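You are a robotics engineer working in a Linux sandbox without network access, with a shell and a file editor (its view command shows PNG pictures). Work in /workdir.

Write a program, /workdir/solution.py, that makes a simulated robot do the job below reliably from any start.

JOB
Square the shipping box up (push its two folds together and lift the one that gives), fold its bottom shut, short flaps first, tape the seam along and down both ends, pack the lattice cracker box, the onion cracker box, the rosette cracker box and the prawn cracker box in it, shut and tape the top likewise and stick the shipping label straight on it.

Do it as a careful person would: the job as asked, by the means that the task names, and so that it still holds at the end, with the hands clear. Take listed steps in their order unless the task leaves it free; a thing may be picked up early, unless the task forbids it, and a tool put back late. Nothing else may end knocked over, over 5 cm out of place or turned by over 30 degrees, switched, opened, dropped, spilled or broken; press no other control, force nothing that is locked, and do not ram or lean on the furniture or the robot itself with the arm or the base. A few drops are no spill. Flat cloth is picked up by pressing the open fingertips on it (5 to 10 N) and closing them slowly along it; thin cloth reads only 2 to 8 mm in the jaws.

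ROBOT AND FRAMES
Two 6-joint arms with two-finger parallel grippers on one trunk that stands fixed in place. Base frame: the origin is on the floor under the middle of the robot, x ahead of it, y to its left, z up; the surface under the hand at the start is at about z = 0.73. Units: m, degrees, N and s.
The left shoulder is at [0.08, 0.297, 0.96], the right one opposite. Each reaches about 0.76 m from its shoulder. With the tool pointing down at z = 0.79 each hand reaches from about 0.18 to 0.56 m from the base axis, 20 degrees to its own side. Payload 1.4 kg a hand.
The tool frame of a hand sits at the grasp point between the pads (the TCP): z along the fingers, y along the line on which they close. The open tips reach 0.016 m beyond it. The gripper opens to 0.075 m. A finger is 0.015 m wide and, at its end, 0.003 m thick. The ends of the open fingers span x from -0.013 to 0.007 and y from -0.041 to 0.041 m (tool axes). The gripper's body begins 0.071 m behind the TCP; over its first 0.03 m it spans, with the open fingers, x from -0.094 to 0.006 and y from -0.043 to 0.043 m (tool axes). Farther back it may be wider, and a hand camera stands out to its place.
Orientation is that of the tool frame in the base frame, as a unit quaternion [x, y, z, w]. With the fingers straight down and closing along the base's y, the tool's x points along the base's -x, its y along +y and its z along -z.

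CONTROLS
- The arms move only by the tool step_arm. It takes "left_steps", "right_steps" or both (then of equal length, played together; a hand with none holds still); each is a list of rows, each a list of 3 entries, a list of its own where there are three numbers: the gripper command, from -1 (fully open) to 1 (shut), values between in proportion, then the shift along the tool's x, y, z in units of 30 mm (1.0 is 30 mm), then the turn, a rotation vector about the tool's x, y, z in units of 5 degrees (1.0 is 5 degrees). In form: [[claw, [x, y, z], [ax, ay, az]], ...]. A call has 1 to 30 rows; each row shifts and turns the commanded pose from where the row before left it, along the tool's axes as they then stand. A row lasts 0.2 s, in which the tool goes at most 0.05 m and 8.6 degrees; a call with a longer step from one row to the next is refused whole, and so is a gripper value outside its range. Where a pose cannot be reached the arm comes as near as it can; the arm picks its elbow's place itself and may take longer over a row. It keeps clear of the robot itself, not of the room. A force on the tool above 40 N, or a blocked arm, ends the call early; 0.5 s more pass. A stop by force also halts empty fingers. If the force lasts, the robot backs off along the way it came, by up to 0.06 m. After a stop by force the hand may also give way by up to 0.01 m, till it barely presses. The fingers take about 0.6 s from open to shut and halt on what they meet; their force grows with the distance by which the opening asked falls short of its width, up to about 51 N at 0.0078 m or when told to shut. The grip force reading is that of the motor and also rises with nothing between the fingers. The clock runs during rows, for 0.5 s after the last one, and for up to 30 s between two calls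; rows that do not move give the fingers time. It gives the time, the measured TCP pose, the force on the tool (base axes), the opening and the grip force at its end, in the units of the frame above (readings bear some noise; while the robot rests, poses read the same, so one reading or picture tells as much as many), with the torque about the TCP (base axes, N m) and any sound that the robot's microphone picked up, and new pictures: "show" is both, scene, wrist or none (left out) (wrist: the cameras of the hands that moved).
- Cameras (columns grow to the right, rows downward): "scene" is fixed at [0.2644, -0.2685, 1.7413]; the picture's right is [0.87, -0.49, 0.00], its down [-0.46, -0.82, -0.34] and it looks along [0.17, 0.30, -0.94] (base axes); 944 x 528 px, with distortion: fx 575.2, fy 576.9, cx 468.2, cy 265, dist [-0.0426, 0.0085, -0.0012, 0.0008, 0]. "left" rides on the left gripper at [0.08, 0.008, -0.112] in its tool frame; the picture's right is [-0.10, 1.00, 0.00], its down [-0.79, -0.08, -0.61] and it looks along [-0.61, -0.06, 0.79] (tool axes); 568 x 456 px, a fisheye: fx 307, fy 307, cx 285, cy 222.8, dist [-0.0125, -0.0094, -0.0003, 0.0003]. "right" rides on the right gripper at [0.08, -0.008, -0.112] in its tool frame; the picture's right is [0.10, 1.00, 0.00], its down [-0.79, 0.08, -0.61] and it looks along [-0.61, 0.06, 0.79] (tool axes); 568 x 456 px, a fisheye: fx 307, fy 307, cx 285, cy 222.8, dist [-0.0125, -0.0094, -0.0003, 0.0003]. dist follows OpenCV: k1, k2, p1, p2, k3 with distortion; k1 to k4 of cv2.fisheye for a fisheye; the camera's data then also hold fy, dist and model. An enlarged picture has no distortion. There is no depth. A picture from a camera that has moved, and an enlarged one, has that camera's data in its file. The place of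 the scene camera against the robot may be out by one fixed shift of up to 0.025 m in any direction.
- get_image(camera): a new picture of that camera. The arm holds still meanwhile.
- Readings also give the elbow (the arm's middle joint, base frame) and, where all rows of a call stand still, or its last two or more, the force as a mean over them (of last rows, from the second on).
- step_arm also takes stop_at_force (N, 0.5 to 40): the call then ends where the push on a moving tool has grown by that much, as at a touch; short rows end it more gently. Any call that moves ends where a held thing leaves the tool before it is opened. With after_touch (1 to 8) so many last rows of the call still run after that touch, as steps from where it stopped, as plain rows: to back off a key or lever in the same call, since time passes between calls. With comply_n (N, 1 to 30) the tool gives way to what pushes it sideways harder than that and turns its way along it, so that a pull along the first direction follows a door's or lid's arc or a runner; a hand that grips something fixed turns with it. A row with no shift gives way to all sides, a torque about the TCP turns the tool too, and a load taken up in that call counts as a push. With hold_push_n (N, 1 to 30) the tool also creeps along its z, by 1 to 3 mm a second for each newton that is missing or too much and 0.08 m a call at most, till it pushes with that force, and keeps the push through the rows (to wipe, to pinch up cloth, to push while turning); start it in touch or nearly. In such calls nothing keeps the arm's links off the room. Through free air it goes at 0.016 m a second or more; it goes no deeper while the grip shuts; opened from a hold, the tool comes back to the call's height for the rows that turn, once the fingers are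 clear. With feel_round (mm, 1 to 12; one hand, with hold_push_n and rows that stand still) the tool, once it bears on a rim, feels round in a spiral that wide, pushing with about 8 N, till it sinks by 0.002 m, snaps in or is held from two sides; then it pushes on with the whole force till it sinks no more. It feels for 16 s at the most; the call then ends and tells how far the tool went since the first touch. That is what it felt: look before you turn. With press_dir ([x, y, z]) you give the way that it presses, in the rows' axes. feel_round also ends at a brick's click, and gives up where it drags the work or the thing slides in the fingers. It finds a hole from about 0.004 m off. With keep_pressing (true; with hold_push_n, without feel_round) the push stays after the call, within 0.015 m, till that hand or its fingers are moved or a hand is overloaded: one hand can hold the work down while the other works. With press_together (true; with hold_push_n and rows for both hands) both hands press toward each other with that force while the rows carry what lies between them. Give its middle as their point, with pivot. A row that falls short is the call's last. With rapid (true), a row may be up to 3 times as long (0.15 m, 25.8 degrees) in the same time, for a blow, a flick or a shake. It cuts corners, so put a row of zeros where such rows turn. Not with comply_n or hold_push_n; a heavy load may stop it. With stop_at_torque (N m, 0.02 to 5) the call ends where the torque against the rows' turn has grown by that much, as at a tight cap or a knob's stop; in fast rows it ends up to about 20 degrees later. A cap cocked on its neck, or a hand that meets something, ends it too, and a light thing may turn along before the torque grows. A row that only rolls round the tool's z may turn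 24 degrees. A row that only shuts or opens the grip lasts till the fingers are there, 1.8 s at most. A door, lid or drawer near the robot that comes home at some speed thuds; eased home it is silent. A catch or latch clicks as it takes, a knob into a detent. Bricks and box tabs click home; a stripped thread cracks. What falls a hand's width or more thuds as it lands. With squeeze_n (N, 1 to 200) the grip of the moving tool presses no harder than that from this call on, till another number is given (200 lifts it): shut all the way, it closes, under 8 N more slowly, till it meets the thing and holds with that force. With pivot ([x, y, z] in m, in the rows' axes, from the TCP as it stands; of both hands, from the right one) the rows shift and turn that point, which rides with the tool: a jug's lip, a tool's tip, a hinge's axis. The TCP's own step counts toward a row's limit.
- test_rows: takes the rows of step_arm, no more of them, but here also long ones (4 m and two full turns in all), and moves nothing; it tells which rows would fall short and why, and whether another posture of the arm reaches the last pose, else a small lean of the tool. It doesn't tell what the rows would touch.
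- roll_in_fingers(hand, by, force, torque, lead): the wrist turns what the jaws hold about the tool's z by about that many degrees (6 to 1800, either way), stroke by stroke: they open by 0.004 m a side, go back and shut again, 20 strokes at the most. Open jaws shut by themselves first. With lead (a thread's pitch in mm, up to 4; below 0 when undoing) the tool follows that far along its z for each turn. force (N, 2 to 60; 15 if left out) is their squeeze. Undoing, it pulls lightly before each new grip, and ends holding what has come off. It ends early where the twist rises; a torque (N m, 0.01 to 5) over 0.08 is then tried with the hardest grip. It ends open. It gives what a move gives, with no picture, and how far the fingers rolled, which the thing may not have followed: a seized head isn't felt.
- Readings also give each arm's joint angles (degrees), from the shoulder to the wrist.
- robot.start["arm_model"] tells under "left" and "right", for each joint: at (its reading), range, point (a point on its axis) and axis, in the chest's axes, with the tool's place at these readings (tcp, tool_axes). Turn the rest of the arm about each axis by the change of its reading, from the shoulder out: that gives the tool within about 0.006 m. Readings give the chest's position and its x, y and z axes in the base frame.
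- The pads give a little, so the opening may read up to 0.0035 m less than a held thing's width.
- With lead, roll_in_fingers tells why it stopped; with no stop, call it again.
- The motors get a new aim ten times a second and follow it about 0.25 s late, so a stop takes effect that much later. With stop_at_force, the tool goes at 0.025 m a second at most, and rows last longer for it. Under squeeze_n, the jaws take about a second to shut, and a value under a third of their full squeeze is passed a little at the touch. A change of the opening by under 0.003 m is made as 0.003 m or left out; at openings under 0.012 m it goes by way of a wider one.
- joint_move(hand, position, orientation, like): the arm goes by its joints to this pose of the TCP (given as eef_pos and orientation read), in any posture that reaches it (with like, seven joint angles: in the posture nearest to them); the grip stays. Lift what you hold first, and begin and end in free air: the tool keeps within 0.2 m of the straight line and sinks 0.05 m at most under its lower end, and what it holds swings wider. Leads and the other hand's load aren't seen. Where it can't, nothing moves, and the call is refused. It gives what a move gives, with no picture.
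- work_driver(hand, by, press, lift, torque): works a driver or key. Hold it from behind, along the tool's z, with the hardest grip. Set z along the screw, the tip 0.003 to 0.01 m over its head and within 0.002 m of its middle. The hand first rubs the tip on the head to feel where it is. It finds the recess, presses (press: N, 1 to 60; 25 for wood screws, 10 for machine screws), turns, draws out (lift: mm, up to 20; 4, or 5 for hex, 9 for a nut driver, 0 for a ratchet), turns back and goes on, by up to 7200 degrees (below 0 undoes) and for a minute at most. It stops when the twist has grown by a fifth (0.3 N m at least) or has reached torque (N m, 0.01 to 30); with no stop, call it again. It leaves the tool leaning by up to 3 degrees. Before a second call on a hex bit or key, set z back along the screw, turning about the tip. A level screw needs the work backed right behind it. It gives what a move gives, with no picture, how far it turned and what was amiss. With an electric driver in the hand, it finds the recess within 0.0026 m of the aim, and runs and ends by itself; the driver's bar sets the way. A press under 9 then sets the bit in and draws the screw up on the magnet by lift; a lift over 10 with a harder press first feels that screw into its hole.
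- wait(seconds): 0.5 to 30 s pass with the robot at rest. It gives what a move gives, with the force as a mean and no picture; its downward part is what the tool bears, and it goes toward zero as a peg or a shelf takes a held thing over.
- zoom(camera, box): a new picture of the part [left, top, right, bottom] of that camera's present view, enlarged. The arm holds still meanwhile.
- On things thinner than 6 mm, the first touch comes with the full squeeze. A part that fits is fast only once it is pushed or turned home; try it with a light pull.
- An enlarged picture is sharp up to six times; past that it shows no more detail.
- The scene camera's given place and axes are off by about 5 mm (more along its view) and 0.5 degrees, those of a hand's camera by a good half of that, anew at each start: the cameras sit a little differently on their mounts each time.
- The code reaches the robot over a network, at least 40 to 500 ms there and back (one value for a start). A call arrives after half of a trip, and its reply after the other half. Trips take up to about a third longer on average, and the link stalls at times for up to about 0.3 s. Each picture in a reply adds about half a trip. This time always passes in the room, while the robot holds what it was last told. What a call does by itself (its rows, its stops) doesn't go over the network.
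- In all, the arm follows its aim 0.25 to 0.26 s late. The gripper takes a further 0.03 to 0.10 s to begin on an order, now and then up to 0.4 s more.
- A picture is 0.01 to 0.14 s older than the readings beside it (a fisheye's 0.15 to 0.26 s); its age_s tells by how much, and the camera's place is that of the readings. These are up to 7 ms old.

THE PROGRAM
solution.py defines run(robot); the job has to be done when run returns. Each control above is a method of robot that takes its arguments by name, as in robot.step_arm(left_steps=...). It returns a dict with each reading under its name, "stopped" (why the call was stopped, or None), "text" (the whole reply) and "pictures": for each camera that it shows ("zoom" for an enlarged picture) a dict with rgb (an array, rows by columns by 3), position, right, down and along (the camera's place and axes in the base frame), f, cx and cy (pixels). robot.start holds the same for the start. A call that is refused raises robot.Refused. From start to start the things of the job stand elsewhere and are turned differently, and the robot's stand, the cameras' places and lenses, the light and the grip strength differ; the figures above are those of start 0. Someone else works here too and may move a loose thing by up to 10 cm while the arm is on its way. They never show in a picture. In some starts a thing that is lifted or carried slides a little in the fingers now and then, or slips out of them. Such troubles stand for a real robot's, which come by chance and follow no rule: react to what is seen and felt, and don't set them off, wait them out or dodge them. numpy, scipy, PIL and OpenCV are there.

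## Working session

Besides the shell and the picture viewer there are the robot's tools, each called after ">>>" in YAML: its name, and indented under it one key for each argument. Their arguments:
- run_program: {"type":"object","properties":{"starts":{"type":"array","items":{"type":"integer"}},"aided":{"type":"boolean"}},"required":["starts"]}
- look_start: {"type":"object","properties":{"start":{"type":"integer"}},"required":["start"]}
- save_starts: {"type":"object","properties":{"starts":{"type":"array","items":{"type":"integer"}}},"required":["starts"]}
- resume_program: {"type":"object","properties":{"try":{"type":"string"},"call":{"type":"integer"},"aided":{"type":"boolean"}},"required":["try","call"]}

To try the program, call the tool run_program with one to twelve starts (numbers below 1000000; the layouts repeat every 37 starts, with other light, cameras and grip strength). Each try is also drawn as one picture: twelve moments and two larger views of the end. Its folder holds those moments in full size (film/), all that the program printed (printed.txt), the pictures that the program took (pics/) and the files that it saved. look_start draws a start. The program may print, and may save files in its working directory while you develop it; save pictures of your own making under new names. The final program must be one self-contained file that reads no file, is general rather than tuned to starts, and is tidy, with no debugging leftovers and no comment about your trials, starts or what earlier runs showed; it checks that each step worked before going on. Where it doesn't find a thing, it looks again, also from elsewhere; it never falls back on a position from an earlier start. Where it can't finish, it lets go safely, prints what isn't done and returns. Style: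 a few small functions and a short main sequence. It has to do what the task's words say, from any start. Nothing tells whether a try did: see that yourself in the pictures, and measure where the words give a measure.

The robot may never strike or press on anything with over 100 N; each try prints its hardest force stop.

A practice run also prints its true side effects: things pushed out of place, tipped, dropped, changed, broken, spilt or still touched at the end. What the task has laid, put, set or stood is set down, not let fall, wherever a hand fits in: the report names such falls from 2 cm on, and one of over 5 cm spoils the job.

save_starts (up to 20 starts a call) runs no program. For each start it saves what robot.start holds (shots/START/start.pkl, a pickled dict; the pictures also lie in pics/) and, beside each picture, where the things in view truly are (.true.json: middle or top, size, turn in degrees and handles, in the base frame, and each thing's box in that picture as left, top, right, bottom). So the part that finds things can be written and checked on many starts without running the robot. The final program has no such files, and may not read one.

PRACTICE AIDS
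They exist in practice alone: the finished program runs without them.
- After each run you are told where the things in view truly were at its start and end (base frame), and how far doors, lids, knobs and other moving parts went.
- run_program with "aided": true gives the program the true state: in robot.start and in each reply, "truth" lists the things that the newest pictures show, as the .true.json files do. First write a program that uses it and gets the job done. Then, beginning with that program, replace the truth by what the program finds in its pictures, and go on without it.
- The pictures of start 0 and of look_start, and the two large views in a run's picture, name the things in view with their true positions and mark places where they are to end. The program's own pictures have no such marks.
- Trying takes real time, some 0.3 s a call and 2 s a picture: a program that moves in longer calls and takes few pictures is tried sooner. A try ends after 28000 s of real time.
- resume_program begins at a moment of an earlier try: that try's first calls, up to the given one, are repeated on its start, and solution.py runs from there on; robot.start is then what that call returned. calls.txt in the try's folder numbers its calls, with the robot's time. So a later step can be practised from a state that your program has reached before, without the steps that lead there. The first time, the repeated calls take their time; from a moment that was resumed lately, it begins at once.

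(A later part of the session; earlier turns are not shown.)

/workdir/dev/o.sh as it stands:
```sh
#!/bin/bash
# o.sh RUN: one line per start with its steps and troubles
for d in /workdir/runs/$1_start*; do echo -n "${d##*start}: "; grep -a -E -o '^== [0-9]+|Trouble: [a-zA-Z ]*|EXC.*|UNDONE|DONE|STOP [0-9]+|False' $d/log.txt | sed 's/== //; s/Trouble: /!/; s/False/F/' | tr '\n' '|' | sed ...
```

>>> run_program:
  starts: [154,157,166,169,170,171,176,179,182,184]
  aided: true

```text
start 154: the program ran to its end; ended at 770 s after 451 calls; force stops 0; side effects: none; picture: runs/139_start154/film.png
truly, at the start (base frame, m): lattice cracker box middle [0.333, 0.018, 0.749], turned -116.0 degrees; shipping box inside top [0.32, -0.213, 0.813], turned -164.0 degrees; onion cracker box middle [0.468, 0.074, 0.749], turned -124.0 degrees; rosette cracker box middle [0.457, -0.051, 0.749], turned -135.0 degrees; prawn cracker box middle [0.656, -0.026, 0.749], turned 165.0 degrees; shipping label middle [0.562, -0.119, 0.805], turned -130.0 degrees; shipping box left wall middle [0.361, -0.247, 0.738], turned to 2.0 degrees (shut 90.0, open 0.0); shipping box left bottom flap middle [0.338, -0.163, 0.738], turned to 0.0 degrees (shut 90.0, open 0.0); shipping box front bottom flap middle [0.308, -0.168, 0.732], turned to 0.0 degrees (shut 90.0, open 0.0); shipping box left top flap middle [0.385, -0.332, 0.738], turned to 0.0 degrees (shut 90.0, open 0.0); shipping box front top flap middle [0.357, -0.344, 0.732], turned to 0.0 degrees (shut 90.0, open 0.0); shipping box back wall middle [0.178, -0.299, 0.741], turned to 178.0 degrees (shut 90.0, open 0.0); shipping box back bottom flap middle [0.154, -0.211, 0.741], turned to 0.0 degrees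 (shut 90.0, open 0.0); shipping box back top flap middle [0.203, -0.387, 0.741], turned to 0.0 degrees (shut 90.0, open 0.0); shipping box right bottom flap middle [0.126, -0.223, 0.735], turned to -0.0 degrees (shut 90.0, open 0.0); label feeder middle [0.582, -0.136, 0.767], turned -130.0 degrees
truly, at the end (base frame, m): lattice cracker box middle [0.559, 0.195, 0.749], turned -35.0 degrees; shipping box inside top [0.395, -0.165, 0.813], turned -131.0 degrees; onion cracker box middle [0.548, 0.042, 0.749], turned -124.0 degrees; rosette cracker box middle [0.475, 0.169, 0.749], turned -151.0 degrees; prawn cracker box middle [0.658, -0.024, 0.749], turned 163.0 degrees; shipping label middle [0.591, -0.099, 0.805], turned -138.0 degrees; shipping box back bottom flap middle [0.262, -0.247, 0.793], turned to 0.5 degrees (shut 90.0, open 0.0); shipping box back wall middle [0.331, -0.307, 0.793], turned to 158.9 degrees (shut 90.0, open 0.0); shipping box left bottom flap middle [0.386, -0.11, 0.764], turned to 0.7 degrees (shut 90.0, open 0.0); shipping box right bottom flap middle [0.241, -0.277, 0.761], turned to 0.2 degrees (shut 90.0, open 0.0); shipping box front bottom flap middle [0.36, -0.135, 0.732], turned to 0.5 degrees (shut 90.0, open 0.0); shipping box left wall middle [0.453, -0.167, 0.764], turned to 21.1 degrees (shut 90.0, open 0.0); shipping box right wall middle [0.307, -0.335, 0.761], turned to 21.1 degrees (shut 90.0, open 0.0); shipping box back top flap middle [0.4, -0.367, 0.793], turned to 0.2 degrees (shut 90.0, open 0.0); shipping box left top flap middle [0.518, -0.225, 0.764], turned to 1.1 degrees (shut 90.0, open 0.0); shipping box right top flap middle [0.373, -0.392, 0.761], turned to 0.0 degrees (shut 90.0, open 0.0)
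truly, parts that move: shipping box left wall turns from 90 (shut) to 0 (open) degrees: 2 at the start, 2 to 26.7 on the way, 21.1 at the end; shipping box left bottom flap turns from 90 (shut) to 0 (open) degrees: 0 at the start, -1.2 to 0.8 on the way, 0.7 at the end; shipping box front bottom flap turns from 90 (shut) to 0 (open) degrees: 0 at the start, -0.1 to 2.4 on the way, 0.5 at the end; shipping box left top flap turns from 90 (shut) to 0 (open) degrees: 0 at the start, -0.7 to 3 on the way, 1.1 at the end; shipping box front top flap turns from 90 (shut) to 0 (open) degrees: 0 at the start, -2.5 to 0.2 on the way, -0 at the end; shipping box back wall turns from 90 (shut) to 0 (open) degrees: 178 at the start, 153.3 to 178 on the way, 158.9 at the end; shipping box back bottom flap turns from 90 (shut) to 0 (open) degrees: 0 at the start, -0.5 to 12.3 on the way, 0.5 at the end; shipping box back top flap turns from 90 (shut) to 0 (open) degrees: 0 at the start, 0 to 0.2 on the way, 0.2 at the end

start 157: the program ran to its end; ended at 1494 s after 823 calls; force stops 0; side effects: none; picture: runs/139_start157/film.png
truly, at the start (base frame, m): shipping box middle [0.46, -0.169, 0.732], turned -108.0 degrees; lattice cracker box middle [0.551, 0.015, 0.749], turned -160.0 degrees; shipping box inside top [0.417, -0.156, 0.813], turned -108.0 degrees; onion cracker box middle [0.649, 0.267, 0.749], turned 136.0 degrees; rosette cracker box middle [0.613, 0.101, 0.749], turned -60.0 degrees; prawn cracker box middle [0.752, 0.114, 0.749], turned -6.0 degrees; shipping label middle [0.718, -0.053, 0.805], turned -123.0 degrees; shipping box front bottom flap middle [0.373, -0.141, 0.732], turned to 0.0 degrees (shut 90.0, open 0.0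); shipping box left bottom flap middle [0.386, -0.114, 0.738], turned to 0.0 degrees (shut 90.0, open 0.0); shipping box back bottom flap middle [0.324, -0.293, 0.741], turned to 0.0 degrees (shut 90.0, open 0.0); shipping box left wall middle [0.469, -0.141, 0.738], turned to 2.0 degrees (shut 90.0, open 0.0); shipping box back wall middle [0.411, -0.321, 0.741], turned to 178.0 degrees (shut 90.0, open 0.0); shipping box left top flap middle [0.552, -0.167, 0.738], turned to 0.0 degrees (shut 90.0, open 0.0); shipping box front top flap middle [0.547, -0.197, 0.732], turned to 0.0 degrees (shut 90.0, open 0.0); shipping box back top flap middle [0.498, -0.349, 0.741], turned to 0.0 degrees (shut 90.0, open 0.0); red tape gun middle [0.248, -0.459, 0.759], turned -22.0 degrees
truly, at the end (base frame, m): shipping box middle [0.487, -0.081, 0.782], turned -36.0 degrees; shipping label middle [0.458, -0.117, 0.835], turned -125.0 degrees; red tape gun middle [0.255, -0.479, 0.759], turned -7.0 degrees
truly, parts that move: shipping box front bottom flap turns from 90 (shut) to 0 (open) degrees: 0 at the start, -3.4 to 90.4 on the way, 90 at the end; shipping box left bottom flap turns from 90 (shut) to 0 (open) degrees: 0 at the start, 0 to 164 on the way, 89.7 at the end; shipping box back bottom flap turns from 90 (shut) to 0 (open) degrees: 0 at the start, -5.5 to 90.3 on the way, 90 at the end; shipping box left wall turns from 90 (shut) to 0 (open) degrees: 2 at the start, 2 to 108.7 on the way, 91 at the end; shipping box back wall turns from 90 (shut) to 0 (open) degrees: 178 at the start, 71.3 to 178 on the way, 89 at the end; shipping box left top flap turns from 90 (shut) to 0 (open) degrees: 0 at the start, -1.2 to 166.5 on the way, 90 at the end; shipping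 box front top flap turns from 90 (shut) to 0 (open) degrees: 0 at the start, -3.8 to 90.3 on the way, 90.3 at the end; shipping box back top flap turns from 90 (shut) to 0 (open) degrees: 0 at the start, -4.3 to 90.3 on the way, 90 at the end

start 166: the program ran to its end; ended at 1440 s after 813 calls; force stops 2, the hardest at 40 N; side effects: none; picture: runs/139_start166/film.png
truly, at the start (base frame, m): shipping box middle [0.372, -0.134, 0.732], turned -105.0 degrees; lattice cracker box middle [0.649, 0.049, 0.749], turned 28.0 degrees; shipping box inside top [0.329, -0.123, 0.813], turned -105.0 degrees; onion cracker box middle [0.606, 0.154, 0.749], turned 176.0 degrees; rosette cracker box middle [0.545, -0.001, 0.749], turned -39.0 degrees; prawn cracker box middle [0.719, 0.219, 0.749], turned 163.0 degrees; shipping label middle [0.709, -0.069, 0.805], turned -98.0 degrees; shipping box left bottom flap middle [0.295, -0.083, 0.738], turned to 0.0 degrees (shut 90.0, open 0.0); shipping box front bottom flap middle [0.284, -0.111, 0.732], turned to 0.0 degrees (shut 90.0, open 0.0); shipping box left wall middle [0.38, -0.105, 0.738], turned to 2.0 degrees (shut 90.0, open 0.0); shipping box back bottom flap middle [0.243, -0.265, 0.741], turned to 0.0 degrees (shut 90.0, open 0.0); shipping box left top flap middle [0.464, -0.127, 0.738], turned to 0.0 degrees (shut 90.0, open 0.0); shipping box front top flap middle [0.461, -0.158, 0.732], turned to 0.0 degrees (shut 90.0, open 0.0); shipping box back wall middle [0.331, -0.289, 0.741], turned to 178.0 degrees (shut 90.0, open 0.0); shipping box back top flap middle [0.42, -0.312, 0.741], turned to 0.0 degrees (shut 90.0, open 0.0); red tape gun middle [0.194, -0.438, 0.759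], turned -34.0 degrees
truly, at the end (base frame, m): shipping box middle [0.404, -0.181, 0.782], turned 153.0 degrees; shipping label middle [0.463, -0.075, 0.836], turned -118.0 degrees; red tape gun middle [0.197, -0.494, 0.759], turned 11.0 degrees; shipping box right top flap middle [0.379, -0.078, 0.829], turned to 90.0 degrees (shut 90.0, open 0.0)
truly, parts that move: shipping box left bottom flap turns from 90 (shut) to 0 (open) degrees: 0 at the start, 0 to 167.3 on the way, 89.7 at the end; shipping box front bottom flap turns from 90 (shut) to 0 (open) degrees: 0 at the start, -3.9 to 90.3 on the way, 90 at the end; shipping box left wall turns from 90 (shut) to 0 (open) degrees: 2 at the start, 2 to 109.4 on the way, 91.7 at the end; shipping box back bottom flap turns from 90 (shut) to 0 (open) degrees: 0 at the start, -5.7 to 90.3 on the way, 90 at the end; shipping box left top flap turns from 90 (shut) to 0 (open) degrees: 0 at the start, -4.9 to 95.5 on the way, 90 at the end; shipping box front top flap turns from 90 (shut) to 0 (open) degrees: 0 at the start, -3.3 to 90.3 on the way, 90.1 at the end; shipping box back wall turns from 90 (shut) to 0 (open) degrees: 178 at the start, 70.6 to 178 on the way, 88.3 at the end; shipping box back top flap turns from 90 (shut) to 0 (open) degrees: 0 at the start, -2.6 to 90.3 on the way, 90.3 at the end

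start 169: the program ran to its end; ended at 1191 s after 824 calls; force stops 7, the hardest at 44 N; side effects: order carton back top is still touched; picture: runs/139_start169/film.png
truly, at the start (base frame, m): shipping box middle [0.404, -0.25, 0.732], turned -133.0 degrees; lattice cracker box middle [0.465, 0.017, 0.749], turned -119.0 degrees; shipping box inside top [0.372, -0.22, 0.813], turned -133.0 degrees; onion cracker box middle [0.59, 0.174, 0.749], turned 155.0 degrees; rosette cracker box middle [0.506, -0.1, 0.749], turned -50.0 degrees; prawn cracker box middle [0.6, -0.002, 0.749], turned -158.0 degrees; shipping label middle [0.681, -0.095, 0.805], turned -144.0 degrees; shipping box left wall middle [0.425, -0.228, 0.738], turned to 2.0 degrees (shut 90.0, open 0.0); shipping box left bottom flap middle [0.36, -0.168, 0.738], turned to 0.0 degrees (shut 90.0, open 0.0); shipping box front bottom flap middle [0.337, -0.188, 0.732], turned to 0.0 degrees (shut 90.0, open 0.0); shipping box back wall middle [0.296, -0.367, 0.741], turned to 178.0 degrees (shut 90.0, open 0.0); shipping box back bottom flap middle [0.229, -0.305, 0.741], turned to 0.0 degrees (shut 90.0, open 0.0); shipping box left top flap middle [0.489, -0.287, 0.738], turned to 0.0 degrees (shut 90.0, open 0.0); shipping box front top flap middle [0.471, -0.312, 0.732], turned to 0.0 degrees (shut 90.0, open 0.0); shipping box right wall middle [0.275, -0.39, 0.735], turned to 2.0 degrees (shut 90.0, open 0.0); shipping box right bottom flap middle [0.211, -0.33, 0.735], turned to -0.0 degrees (shut 90.0, open 0.0)
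truly, at the end (base frame, m): shipping box middle [0.552, -0.156, 0.782], turned -95.0 degrees; rosette cracker box middle [0.51, -0.202, 0.794], turned -89.0 degrees; shipping label middle [0.681, -0.095, 0.805], turned -144.0 degrees; shipping box back top flap middle [0.388, -0.137, 0.874], turned to -2.6 degrees (shut 90.0, open 0.0); shipping box right top flap middle [0.462, -0.259, 0.87], turned to -1.1 degrees (shut 90.0, open 0.0); shipping box back wall middle [0.39, -0.138, 0.782], turned to 88.1 degrees (shut 90.0, open 0.0); shipping box right wall middle [0.462, -0.258, 0.782], turned to 91.9 degrees (shut 90.0, open 0.0); shipping box left top flap middle [0.48, -0.036, 0.87], turned to 1.5 degrees (shut 90.0, open 0.0); shipping box front top flap middle [0.549, -0.156, 0.874], turned to 4.4 degrees (shut 90.0, open 0.0); shipping box back bottom flap middle [0.43, -0.141, 0.732], turned to 90.0 degrees (shut 90.0, open 0.0); shipping box left wall middle [0.48, -0.035, 0.782], turned to 91.9 degrees (shut 90.0, open 0.0); shipping box left bottom flap middle [0.475, -0.076, 0.735], turned to 89.7 degrees (shut 90.0, open 0.0); label feeder middle [0.696, -0.116, 0.767], turned -144.0 degrees; leaflet middle [0.505, -0.57, 0.863], turned -125.0 degrees
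truly, parts that move: shipping box left wall turns from 90 (shut) to 0 (open) degrees: 2 at the start, 2 to 108.2 on the way, 91.9 at the end; shipping box left bottom flap turns from 90 (shut) to 0 (open) degrees: 0 at the start, 0 to 163.2 on the way, 89.7 at the end; shipping box front bottom flap turns from 90 (shut) to 0 (open) degrees: 0 at the start, -4.6 to 90.3 on the way, 90 at the end; shipping box back wall turns from 90 (shut) to 0 (open) degrees: 178 at the start, 71.8 to 178 on the way, 88.1 at the end; shipping box back bottom flap turns from 90 (shut) to 0 (open) degrees: 0 at the start, -5.5 to 90.3 on the way, 90 at the end; shipping box left top flap turns from 90 (shut) to 0 (open) degrees: 0 at the start, -0.7 to 2.6 on the way, 1.5 at the end; shipping box front top flap turns from 90 (shut) to 0 (open) degrees: 0 at the start, -3.2 to 18 on the way, 4.4 at the end; shipping box right wall turns from 90 (shut) to 0 (open) degrees: 2 at the start, 2 to 108.2 on the way, 91.9 at the end

start 170: the program ran to its end; ended at 1579 s after 933 calls; force stops 1, the hardest at 40 N; side effects: none; picture: runs/139_start170/film.png
truly, at the start (base frame, m): shipping box middle [0.422, -0.126, 0.732], turned -110.0 degrees; lattice cracker box middle [0.483, 0.084, 0.749], turned 109.0 degrees; shipping box inside top [0.38, -0.111, 0.813], turned -110.0 degrees; onion cracker box middle [0.65, 0.254, 0.749], turned -69.0 degrees; rosette cracker box middle [0.61, 0.033, 0.749], turned -117.0 degrees; prawn cracker box middle [0.703, 0.107, 0.749], turned 103.0 degrees; shipping label middle [0.696, -0.087, 0.805], turned -138.0 degrees; shipping box left bottom flap middle [0.35, -0.068, 0.738], turned to 0.0 degrees (shut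 90.0, open 0.0); shipping box front bottom flap middle [0.336, -0.095, 0.732], turned to 0.0 degrees (shut 90.0, open 0.0); shipping box left wall middle [0.432, -0.098, 0.738], turned to 2.0 degrees (shut 90.0, open 0.0); shipping box back bottom flap middle [0.282, -0.246, 0.741], turned to 0.0 degrees (shut 90.0, open 0.0); shipping box back wall middle [0.368, -0.277, 0.741], turned to 178.0 degrees (shut 90.0, open 0.0); shipping box left top flap middle [0.514, -0.127, 0.738], turned to 0.0 degrees (shut 90.0, open 0.0); shipping box front top flap middle [0.508, -0.157, 0.732], turned to 0.0 degrees (shut 90.0, open 0.0); shipping box back top flap middle [0.454, -0.308, 0.741], turned to 0.0 degrees (shut 90.0, open 0.0); red tape gun middle [0.202, -0.379, 0.759], turned -45.0 degrees
truly, at the end (base frame, m): shipping box middle [0.506, -0.041, 0.782], turned -41.0 degrees; shipping label middle [0.476, -0.07, 0.836], turned -130.0 degrees; red tape gun middle [0.273, -0.361, 0.759], turned -75.0 degrees; shipping box left top flap middle [0.397, -0.056, 0.829], turned to 89.9 degrees (shut 90.0, open 0.0); shipping box left wall middle [0.367, -0.029, 0.782], turned to 91.2 degrees (shut 90.0, open 0.0)
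truly, parts that move: shipping box left bottom flap turns from 90 (shut) to 0 (open) degrees: 0 at the start, 0 to 163.2 on the way, 89.7 at the end; shipping box front bottom flap turns from 90 (shut) to 0 (open) degrees: 0 at the start, -4.2 to 90.3 on the way, 90 at the end; shipping box left wall turns from 90 (shut) to 0 (open) degrees: 2 at the start, 2 to 109.5 on the way, 91.2 at the end; shipping box back bottom flap turns from 90 (shut) to 0 (open) degrees: 0 at the start, -5.3 to 90.3 on the way, 90 at the end; shipping box back wall turns from 90 (shut) to 0 (open) degrees: 178 at the start, 70.5 to 178 on the way, 88.8 at the end; shipping box left top flap turns from 90 (shut) to 0 (open) degrees: 0 at the start, -1 to 168.5 on the way, 89.9 at the end; shipping box front top flap turns from 90 (shut) to 0 (open) degrees: 0 at the start, -4.1 to 90.3 on the way, 90.2 at the end; shipping box back top flap turns from 90 (shut) to 0 (open) degrees: 0 at the start, -4.3 to 90.3 on the way, 89.9 at the end

start 171: the program ran to its end; ended at 971 s after 600 calls; force stops 0; side effects: order carton back bottom is still touched; order carton front bottom is still touched; order gun is still touched; picture: runs/139_start171/film.png
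truly, at the start (base frame, m): lattice cracker box middle [0.407, 0.047, 0.749], turned -123.0 degrees; shipping box inside top [0.33, -0.172, 0.813], turned -135.0 degrees; onion cracker box middle [0.547, 0.154, 0.749], turned -124.0 degrees; rosette cracker box middle [0.486, -0.069, 0.749], turned -123.0 degrees; prawn cracker box middle [0.629, 0.055, 0.749], turned 145.0 degrees; shipping label middle [0.627, -0.115, 0.805], turned -135.0 degrees; shipping box left wall middle [0.383, -0.182, 0.738], turned to 2.0 degrees (shut 90.0, open 0.0); shipping box back wall middle [0.249, -0.317, 0.741], turned to 178.0 degrees (shut 90.0, open 0.0); shipping box front bottom flap middle [0.297, -0.139, 0.732], turned to 0.0 degrees (shut 90.0, open 0.0); shipping box left bottom flap middle [0.321, -0.121, 0.738], turned to 0.0 degrees (shut 90.0, open 0.0); shipping box front top flap middle [0.427, -0.268, 0.732], turned to 0.0 degrees (shut 90.0, open 0.0); shipping box left top flap middle [0.445, -0.244, 0.738], turned to 0.0 degrees (shut 90.0, open 0.0); shipping box back bottom flap middle [0.184, -0.252, 0.741], turned to 0.0 degrees (shut 90.0, open 0.0); shipping box back top flap middle [0.313, -0.381, 0.741], turned to 0.0 degrees (shut 90.0, open 0.0); label feeder middle [0.646, -0.134, 0.767], turned -135.0 degrees; red tape gun middle [0.095, -0.497, 0.759], turned -35.0 degrees
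truly, at the end (base frame, m): shipping box middle [0.308, -0.211, 0.861], turned -52.0 degrees; lattice cracker box middle [0.406, 0.089, 0.749], turned -124.0 degrees; shipping box inside top [0.373, -0.161, 0.906], turned -52.0 degrees; onion cracker box middle [0.547, 0.154, 0.749], turned -124.0 degrees; rosette cracker box middle [0.517, -0.023, 0.749], turned -123.0 degrees; prawn cracker box middle [0.629, 0.055, 0.749], turned 145.0 degrees; shipping label middle [0.628, -0.115, 0.805], turned -135.0 degrees; shipping box left bottom flap middle [0.329, -0.101, 0.908], turned to 90.0 degrees (shut 90.0, open 0.0); red tape gun middle [0.491, -0.319, 1.096], turned 133.0 degrees; shipping box back bottom flap middle [0.402, -0.131, 0.912], turned to 90.3 degrees (shut 90.0, open 0.0); shipping box left wall middle [0.303, -0.07, 0.861], turned to 92.1 degrees (shut 90.0, open 0.0); shipping box front bottom flap middle [0.34, -0.186, 0.912], turned to 90.3 degrees (shut 90.0, open 0.0); shipping box back wall middle [0.434, -0.106, 0.861], turned to 87.9 degrees (shut 90.0, open 0.0); shipping box right bottom flap middle [0.413, -0.216, 0.908], turned to 90.0 degrees (shut 90.0, open 0.0); shipping box left top flap middle [0.303, -0.07, 0.774], turned to 1.0 degrees (shut 90.0, open 0.0); shipping box back top flap middle [0.434, -0.106, 0.77], turned to 0.2 degrees (shut 90.0, open 0.0)
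truly, parts that move: shipping box left wall turns from 90 (shut) to 0 (open) degrees: 2 at the start, 2 to 109.6 on the way, 92.1 at the end; shipping box back wall turns from 90 (shut) to 0 (open) degrees: 178 at the start, 70.4 to 178 on the way, 87.9 at the end; shipping box front bottom flap turns from 90 (shut) to 0 (open) degrees: 0 at the start, -3.3 to 90.3 on the way, 90.3 at the end; shipping box left bottom flap turns from 90 (shut) to 0 (open) degrees: 0 at the start, -0.5 to 165 on the way, 90 at the end; shipping box front top flap turns from 90 (shut) to 0 (open) degrees: 0 at the start, -2 to 4.8 on the way, 1.2 at the end; shipping box left top flap turns from 90 (shut) to 0 (open) degrees: 0 at the start, -0.9 to 1.8 on the way, 1 at the end; shipping box back bottom flap turns from 90 (shut) to 0 (open) degrees: 0 at the start, -6.2 to 90.3 on the way, 90.3 at the end; shipping box back top flap turns from 90 (shut) to 0 (open) degrees: 0 at the start, -0.7 to 4.3 on the way, 0.2 at the end

start 176: the program ran to its end; ended at 1827 s after 929 calls; force stops 0; side effects: none; picture: runs/139_start176/film.png
truly, at the start (base frame, m): lattice cracker box middle [0.485, -0.002, 0.749], turned -139.0 degrees; shipping box inside top [0.452, -0.198, 0.813], turned -157.0 degrees; onion cracker box middle [0.581, 0.117, 0.749], turned 26.0 degrees; rosette cracker box middle [0.609, -0.083, 0.749], turned -133.0 degrees; prawn cracker box middle [0.712, 0.082, 0.749], turned 128.0 degrees; shipping label middle [0.719, -0.138, 0.805], turned -101.0 degrees; shipping box back bottom flap middle [0.287, -0.217, 0.741], turned to 0.0 degrees (shut 90.0, open 0.0); shipping box back wall middle [0.322, -0.301, 0.741], turned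 to 178.0 degrees (shut 90.0, open 0.0); shipping box front bottom flap middle [0.434, -0.155, 0.732], turned to 0.0 degrees (shut 90.0, open 0.0); shipping box right bottom flap middle [0.26, -0.232, 0.735], turned to -0.0 degrees (shut 90.0, open 0.0); shipping box left bottom flap middle [0.463, -0.147, 0.738], turned to 0.0 degrees (shut 90.0, open 0.0); shipping box left wall middle [0.497, -0.227, 0.738], turned to 2.0 degrees (shut 90.0, open 0.0); shipping box back top flap middle [0.358, -0.385, 0.741], turned to 0.0 degrees (shut 90.0, open 0.0); shipping box front top flap middle [0.505, -0.323, 0.732], turned to 0.0 degrees (shut 90.0, open 0.0); shipping box left top flap middle [0.531, -0.308, 0.738], turned to 0.0 degrees (shut 90.0, open 0.0); red tape gun middle [0.155, -0.478, 0.759], turned -41.0 degrees
truly, at the end (base frame, m): shipping box middle [0.404, -0.2, 0.782], turned 137.0 degrees; shipping label middle [0.483, -0.114, 0.835], turned -135.0 degrees; red tape gun middle [0.146, -0.53, 0.759], turned -25.0 degrees
truly, parts that move: shipping box back bottom flap turns from 90 (shut) to 0 (open) degrees: 0 at the start, -5.2 to 90.3 on the way, 89.9 at the end; shipping box back wall turns from 90 (shut) to 0 (open) degrees: 178 at the start, 66.6 to 178 on the way, 88.4 at the end; shipping box front bottom flap turns from 90 (shut) to 0 (open) degrees: 0 at the start, -3.7 to 90.3 on the way, 90 at the end; shipping box right bottom flap turns from 90 (shut) to 0 (open) degrees: -0 at the start, -0.1 to 149.6 on the way, 89.7 at the end; shipping box left bottom flap turns from 90 (shut) to 0 (open) degrees: 0 at the start, 0 to 165.9 on the way, 89.7 at the end; shipping box left wall turns from 90 (shut) to 0 (open) degrees: 2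 at the start, 2 to 113.4 on the way, 91.6 at the end; shipping box back top flap turns from 90 (shut) to 0 (open) degrees: 0 at the start, -3.4 to 90.2 on the way, 90.1 at the end; shipping box front top flap turns from 90 (shut) to 0 (open) degrees: 0 at the start, -6.4 to 90.3 on the way, 90 at the end

start 179: the program ran to its end; ended at 1170 s after 583 calls; force stops 0; side effects: none; picture: runs/139_start179/film.png
truly, at the start (base frame, m): shipping box middle [0.318, -0.192, 0.732], turned -131.0 degrees; lattice cracker box middle [0.444, 0.08, 0.749], turned -140.0 degrees; shipping box inside top [0.285, -0.162, 0.813], turned -131.0 degrees; onion cracker box middle [0.452, 0.215, 0.749], turned 143.0 degrees; rosette cracker box middle [0.418, -0.026, 0.749], turned -40.0 degrees; prawn cracker box middle [0.615, 0.13, 0.749], turned 49.0 degrees; shipping label middle [0.554, -0.097, 0.805], turned -130.0 degrees; shipping box left wall middle [0.338, -0.169, 0.738], turned to 2.0 degrees (shut 90.0, open 0.0); shipping box left bottom flap middle [0.272, -0.112, 0.738], turned to 0.0 degrees (shut 90.0, open 0.0); shipping box front bottom flap middle [0.249, -0.132, 0.732], turned to 0.0 degrees (shut 90.0, open 0.0); shipping box left top flap middle [0.404, -0.226, 0.738], turned to 0.0 degrees (shut 90.0, open 0.0); shipping box front top flap middle [0.387, -0.251, 0.732], turned to 0.0 degrees (shut 90.0, open 0.0); shipping box back wall middle [0.214, -0.313, 0.741], turned to 178.0 degrees (shut 90.0, open 0.0); shipping box back bottom flap middle [0.145, -0.253, 0.741], turned to 0.0 degrees (shut 90.0, open 0.0); shipping box back top flap middle [0.283, -0.372, 0.741], turned to 0.0 degrees (shut 90.0, open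 0.0); label feeder middle [0.574, -0.113, 0.767], turned -130.0 degrees
truly, at the end (base frame, m): shipping box middle [0.428, -0.184, 0.732], turned -130.0 degrees; lattice cracker box middle [0.523, 0.274, 0.749], turned 151.0 degrees; shipping box inside top [0.394, -0.155, 0.813], turned -130.0 degrees; onion cracker box middle [0.528, 0.172, 0.749], turned 151.0 degrees; rosette cracker box middle [0.431, 0.172, 0.749], turned 0.0 degrees; prawn cracker box middle [0.615, 0.13, 0.749], turned 49.0 degrees; shipping label middle [0.596, -0.064, 0.805], turned -145.0 degrees; shipping box back bottom flap middle [0.263, -0.24, 0.795], turned to -0.1 degrees (shut 90.0, open 0.0); shipping box back wall middle [0.333, -0.298, 0.795], turned to 158.3 degrees (shut 90.0, open 0.0); shipping box left bottom flap middle [0.384, -0.1, 0.764], turned to 1.1 degrees (shut 90.0, open 0.0); shipping box right bottom flap middle [0.243, -0.27, 0.761], turned to 0.0 degrees (shut 90.0, open 0.0); shipping box front bottom flap middle [0.358, -0.125, 0.732], turned to 0.1 degrees (shut 90.0, open 0.0); shipping box left wall middle [0.451, -0.156, 0.765], turned to 21.7 degrees (shut 90.0, open 0.0); shipping box right wall middle [0.31, -0.326, 0.762], turned to 21.7 degrees (shut 90.0, open 0.0); shipping box back top flap middle [0.403, -0.357, 0.795], turned to -0.1 degrees (shut 90.0, open 0.0); shipping box left top flap middle [0.519, -0.212, 0.765], turned to 0.2 degrees (shut 90.0, open 0.0)
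truly, parts that move: shipping box left wall turns from 90 (shut) to 0 (open) degrees: 2 at the start, 2 to 33.5 on the way, 21.7 at the end; shipping box left bottom flap turns from 90 (shut) to 0 (open) degrees: 0 at the start, -3.1 to 1.3 on the way, 1.1 at the end; shipping box front bottom flap turns from 90 (shut) to 0 (open) degrees: 0 at the start, 0 to 4.4 on the way, 0.1 at the end; shipping box left top flap turns from 90 (shut) to 0 (open) degrees: 0 at the start, -0.5 to 3.4 on the way, 0.2 at the end; shipping box front top flap turns from 90 (shut) to 0 (open) degrees: 0 at the start, -1 to 0.1 on the way, 0.1 at the end; shipping box back wall turns from 90 (shut) to 0 (open) degrees: 178 at the start, 146.5 to 178 on the way, 158.3 at the end; shipping box back bottom flap turns from 90 (shut) to 0 (open) degrees: 0 at the start, -0.6 to 8.7 on the way, -0.1 at the end; shipping box back top flap turns from 90 (shut) to 0 (open) degrees: 0 at the start, -0.5 to 1.6 on the way, -0.1 at the end

start 182: the program ran to its end; ended at 1378 s after 892 calls; force stops 0; side effects: none; picture: runs/139_start182/film.png
truly, at the start (base frame, m): lattice cracker box middle [0.489, 0.031, 0.749], turned -35.0 degrees; shipping box inside top [0.453, -0.197, 0.813], turned -151.0 degrees; onion cracker box middle [0.603, 0.109, 0.749], turned 78.0 degrees; rosette cracker box middle [0.587, -0.051, 0.749], turned -133.0 degrees; prawn cracker box middle [0.684, -0.001, 0.749], turned 160.0 degrees; shipping label middle [0.732, -0.115, 0.805], turned -138.0 degrees; shipping box back bottom flap middle [0.291, -0.232, 0.741], turned to 0.0 degrees (shut 90.0, open 0.0); shipping box right bottom flap middle [0.266, -0.25, 0.735],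 turned to -0.0 degrees (shut 90.0, open 0.0); shipping box back wall middle [0.334, -0.313, 0.741], turned to 178.0 degrees (shut 90.0, open 0.0); shipping box front bottom flap middle [0.431, -0.156, 0.732], turned to 0.0 degrees (shut 90.0, open 0.0); shipping box left bottom flap middle [0.459, -0.145, 0.738], turned to 0.0 degrees (shut 90.0, open 0.0); shipping box back top flap middle [0.378, -0.393, 0.741], turned to 0.0 degrees (shut 90.0, open 0.0); shipping box left wall middle [0.501, -0.222, 0.738], turned to 2.0 degrees (shut 90.0, open 0.0); shipping box front top flap middle [0.518, -0.316, 0.732], turned to 0.0 degrees (shut 90.0, open 0.0); shipping box left top flap middle [0.543, -0.299, 0.738], turned to 0.0 degrees (shut 90.0, open 0.0); red tape gun middle [0.156, -0.497, 0.759], turned -14.0 degrees
truly, at the end (base frame, m): shipping box middle [0.397, -0.16, 0.782], turned 139.0 degrees; shipping label middle [0.477, -0.07, 0.836], turned -131.0 degrees; red tape gun middle [0.162, -0.521, 0.759], turned -15.0 degrees
truly, parts that move: shipping box back bottom flap turns from 90 (shut) to 0 (open) degrees: 0 at the start, -6.7 to 90.3 on the way, 90 at the end; shipping box right bottom flap turns from 90 (shut) to 0 (open) degrees: -0 at the start, -1.1 to 147.2 on the way, 89.7 at the end; shipping box back wall turns from 90 (shut) to 0 (open) degrees: 178 at the start, 72.1 to 178 on the way, 88.3 at the end; shipping box front bottom flap turns from 90 (shut) to 0 (open) degrees: 0 at the start, -4.4 to 90.3 on the way, 90 at the end; shipping box left bottom flap turns from 90 (shut) to 0 (open) degrees: 0 at the start, 0 to 165.5 on the way, 89.7 at the end; shipping box back top flap turns from 90 (shut) to 0 (open) degrees: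 0 at the start, -2.6 to 90.3 on the way, 90.2 at the end; shipping box left wall turns from 90 (shut) to 0 (open) degrees: 2 at the start, 2 to 107.9 on the way, 91.7 at the end; shipping box front top flap turns from 90 (shut) to 0 (open) degrees: 0 at the start, -5 to 90.3 on the way, 90.1 at the end

start 184: the program ran to its end; ended at 496 s after 276 calls; force stops 0; side effects: none; picture: runs/139_start184/film.png
truly, at the start (base frame, m): shipping box middle [0.35, -0.179, 0.732], turned -148.0 degrees; lattice cracker box middle [0.422, 0.118, 0.749], turned 161.0 degrees; shipping box inside top [0.326, -0.142, 0.813], turned -148.0 degrees; onion cracker box middle [0.655, 0.15, 0.749], turned -143.0 degrees; rosette cracker box middle [0.457, -0.016, 0.749], turned 134.0 degrees; prawn cracker box middle [0.589, 0.04, 0.749], turned 177.0 degrees; shipping label middle [0.68, -0.017, 0.805], turned -132.0 degrees; shipping box left wall middle [0.375, -0.163, 0.738], turned to 2.0 degrees (shut 90.0, open 0.0); shipping box left top flap middle [0.422, -0.237, 0.738], turned to 0.0 degrees (shut 90.0, open 0.0); shipping box front top flap middle [0.399, -0.256, 0.732], turned to 0.0 degrees (shut 90.0, open 0.0); shipping box left bottom flap middle [0.328, -0.089, 0.738], turned to 0.0 degrees (shut 90.0, open 0.0); shipping box front bottom flap middle [0.301, -0.102, 0.732], turned to 0.0 degrees (shut 90.0, open 0.0); shipping box back wall middle [0.215, -0.265, 0.741], turned to 178.0 degrees (shut 90.0, open 0.0); shipping box back top flap middle [0.264, -0.342, 0.741], turned to 0.0 degrees (shut 90.0, open 0.0); shipping box back bottom flap middle [0.166, -0.188, 0.741], turned to 0.0 degrees (shut 90.0, open 0.0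); leaflet middle [0.548, -0.359, 0.863], turned -146.0 degrees
truly, at the end (base frame, m): shipping box middle [0.435, 0.0, 0.732], turned -126.0 degrees; lattice cracker box middle [0.475, 0.17, 0.749], turned 56.0 degrees; shipping box inside top [0.399, 0.026, 0.813], turned -126.0 degrees; onion cracker box middle [0.666, 0.223, 0.749], turned 149.0 degrees; rosette cracker box middle [0.547, 0.226, 0.749], turned -141.0 degrees; prawn cracker box middle [0.565, 0.131, 0.749], turned 121.0 degrees; shipping label middle [0.68, -0.017, 0.805], turned -132.0 degrees; shipping box back bottom flap middle [0.275, -0.064, 0.801], turned to 0.0 degrees (shut 90.0, open 0.0); shipping box back wall middle [0.349, -0.118, 0.801], turned to 155.9 degrees (shut 90.0, open 0.0); shipping box left bottom flap middle [0.387, 0.082, 0.768], turned to 0.7 degrees (shut 90.0, open 0.0); shipping box right bottom flap middle [0.256, -0.097, 0.765], turned to -0.0 degrees (shut 90.0, open 0.0); shipping box front bottom flap middle [0.362, 0.054, 0.732], turned to 0.1 degrees (shut 90.0, open 0.0); shipping box left wall middle [0.458, 0.03, 0.768], turned to 24.1 degrees (shut 90.0, open 0.0); shipping box right wall middle [0.327, -0.149, 0.765], turned to 24.1 degrees (shut 90.0, open 0.0); shipping box back top flap middle [0.423, -0.172, 0.801], turned to 0.0 degrees (shut 90.0, open 0.0); shipping box left top flap middle [0.528, -0.021, 0.768], turned to 0.3 degrees (shut 90.0, open 0.0)
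truly, parts that move: shipping box left wall turns from 90 (shut) to 0 (open) degrees: 2 at the start, 2 to 32.7 on the way, 24.1 at the end; shipping box left top flap turns from 90 (shut) to 0 (open) degrees: 0 at the start, 0 to 0.4 on the way, 0.3 at the end; shipping box front top flap turns from 90 (shut) to 0 (open) degrees: 0 at the start, 0 to 0 on the way, 0 at the end; shipping box left bottom flap turns from 90 (shut) to 0 (open) degrees: 0 at the start, 0 to 0.7 on the way, 0.7 at the end; shipping box front bottom flap turns from 90 (shut) to 0 (open) degrees: 0 at the start, 0 to 0.1 on the way, 0.1 at the end; shipping box back wall turns from 90 (shut) to 0 (open) degrees: 178 at the start, 147.3 to 178 on the way, 155.9 at the end; shipping box back top flap turns from 90 (shut) to 0 (open) degrees: 0 at the start, 0 to 0 on the way, 0 at the end; shipping box back bottom flap turns from 90 (shut) to 0 (open) degrees: 0 at the start, 0 to 0 on the way, 0 at the end
```

```bash
cd /workdir; dev/o.sh 139
```

```text
154: 0|F|F|1|!the flat box would not open unfold|51|101|2|!the left hand got no grip on the flap stand|52|102|!the left hand got no grip on the flap stand|152|

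157: 0|1|2|3|4|5|6|7|8|9|10|11|12|13|14|99|DONE|

166: 0|1|2|3|4|5|6|STOP 414|7|8|9|10|11|STOP 757|12|13|14|99|DONE|

169: 0|1|2|3|4|5|6|7|F|8|STOP 600|STOP 601|STOP 624|STOP 647|!a short flap would not stay down fold|58|108|STOP 699|STOP 722|STOP 745|!a short flap would not stay down fold|158|208|!the box is not where it should be fold|258|

170: 0|1|2|3|4|5|6|7|F|F|F|8|9|10|11|STOP 878|12|13|14|99|DONE|

171: 0|STOP 79|F|1|!the flat box would not open unfold|51|101|2|3|4|5|!the tape does not run tape|55|104|105|!the tape does not run tape|155|

176: 0|F|1|2|3|4|5|6|7|F|8|9|10|11|12|13|14|99|DONE|

179: 0|F..|1|!the flat box would not open unfold|51|101|2|!the left hand got no grip on the flap stand|52|102|!the left hand got no grip on the flap stand|152|

182: 0|1|2|3|4|5|6|7|F|8|9|10|11|12|13|14|99|DONE|

184: 0|F|F|F|1|2|!the left hand got no grip on the flap stand|52|102|!the left hand got no grip on the flap stand|152|202|!the left hand got no grip on the flap stand|252|
```

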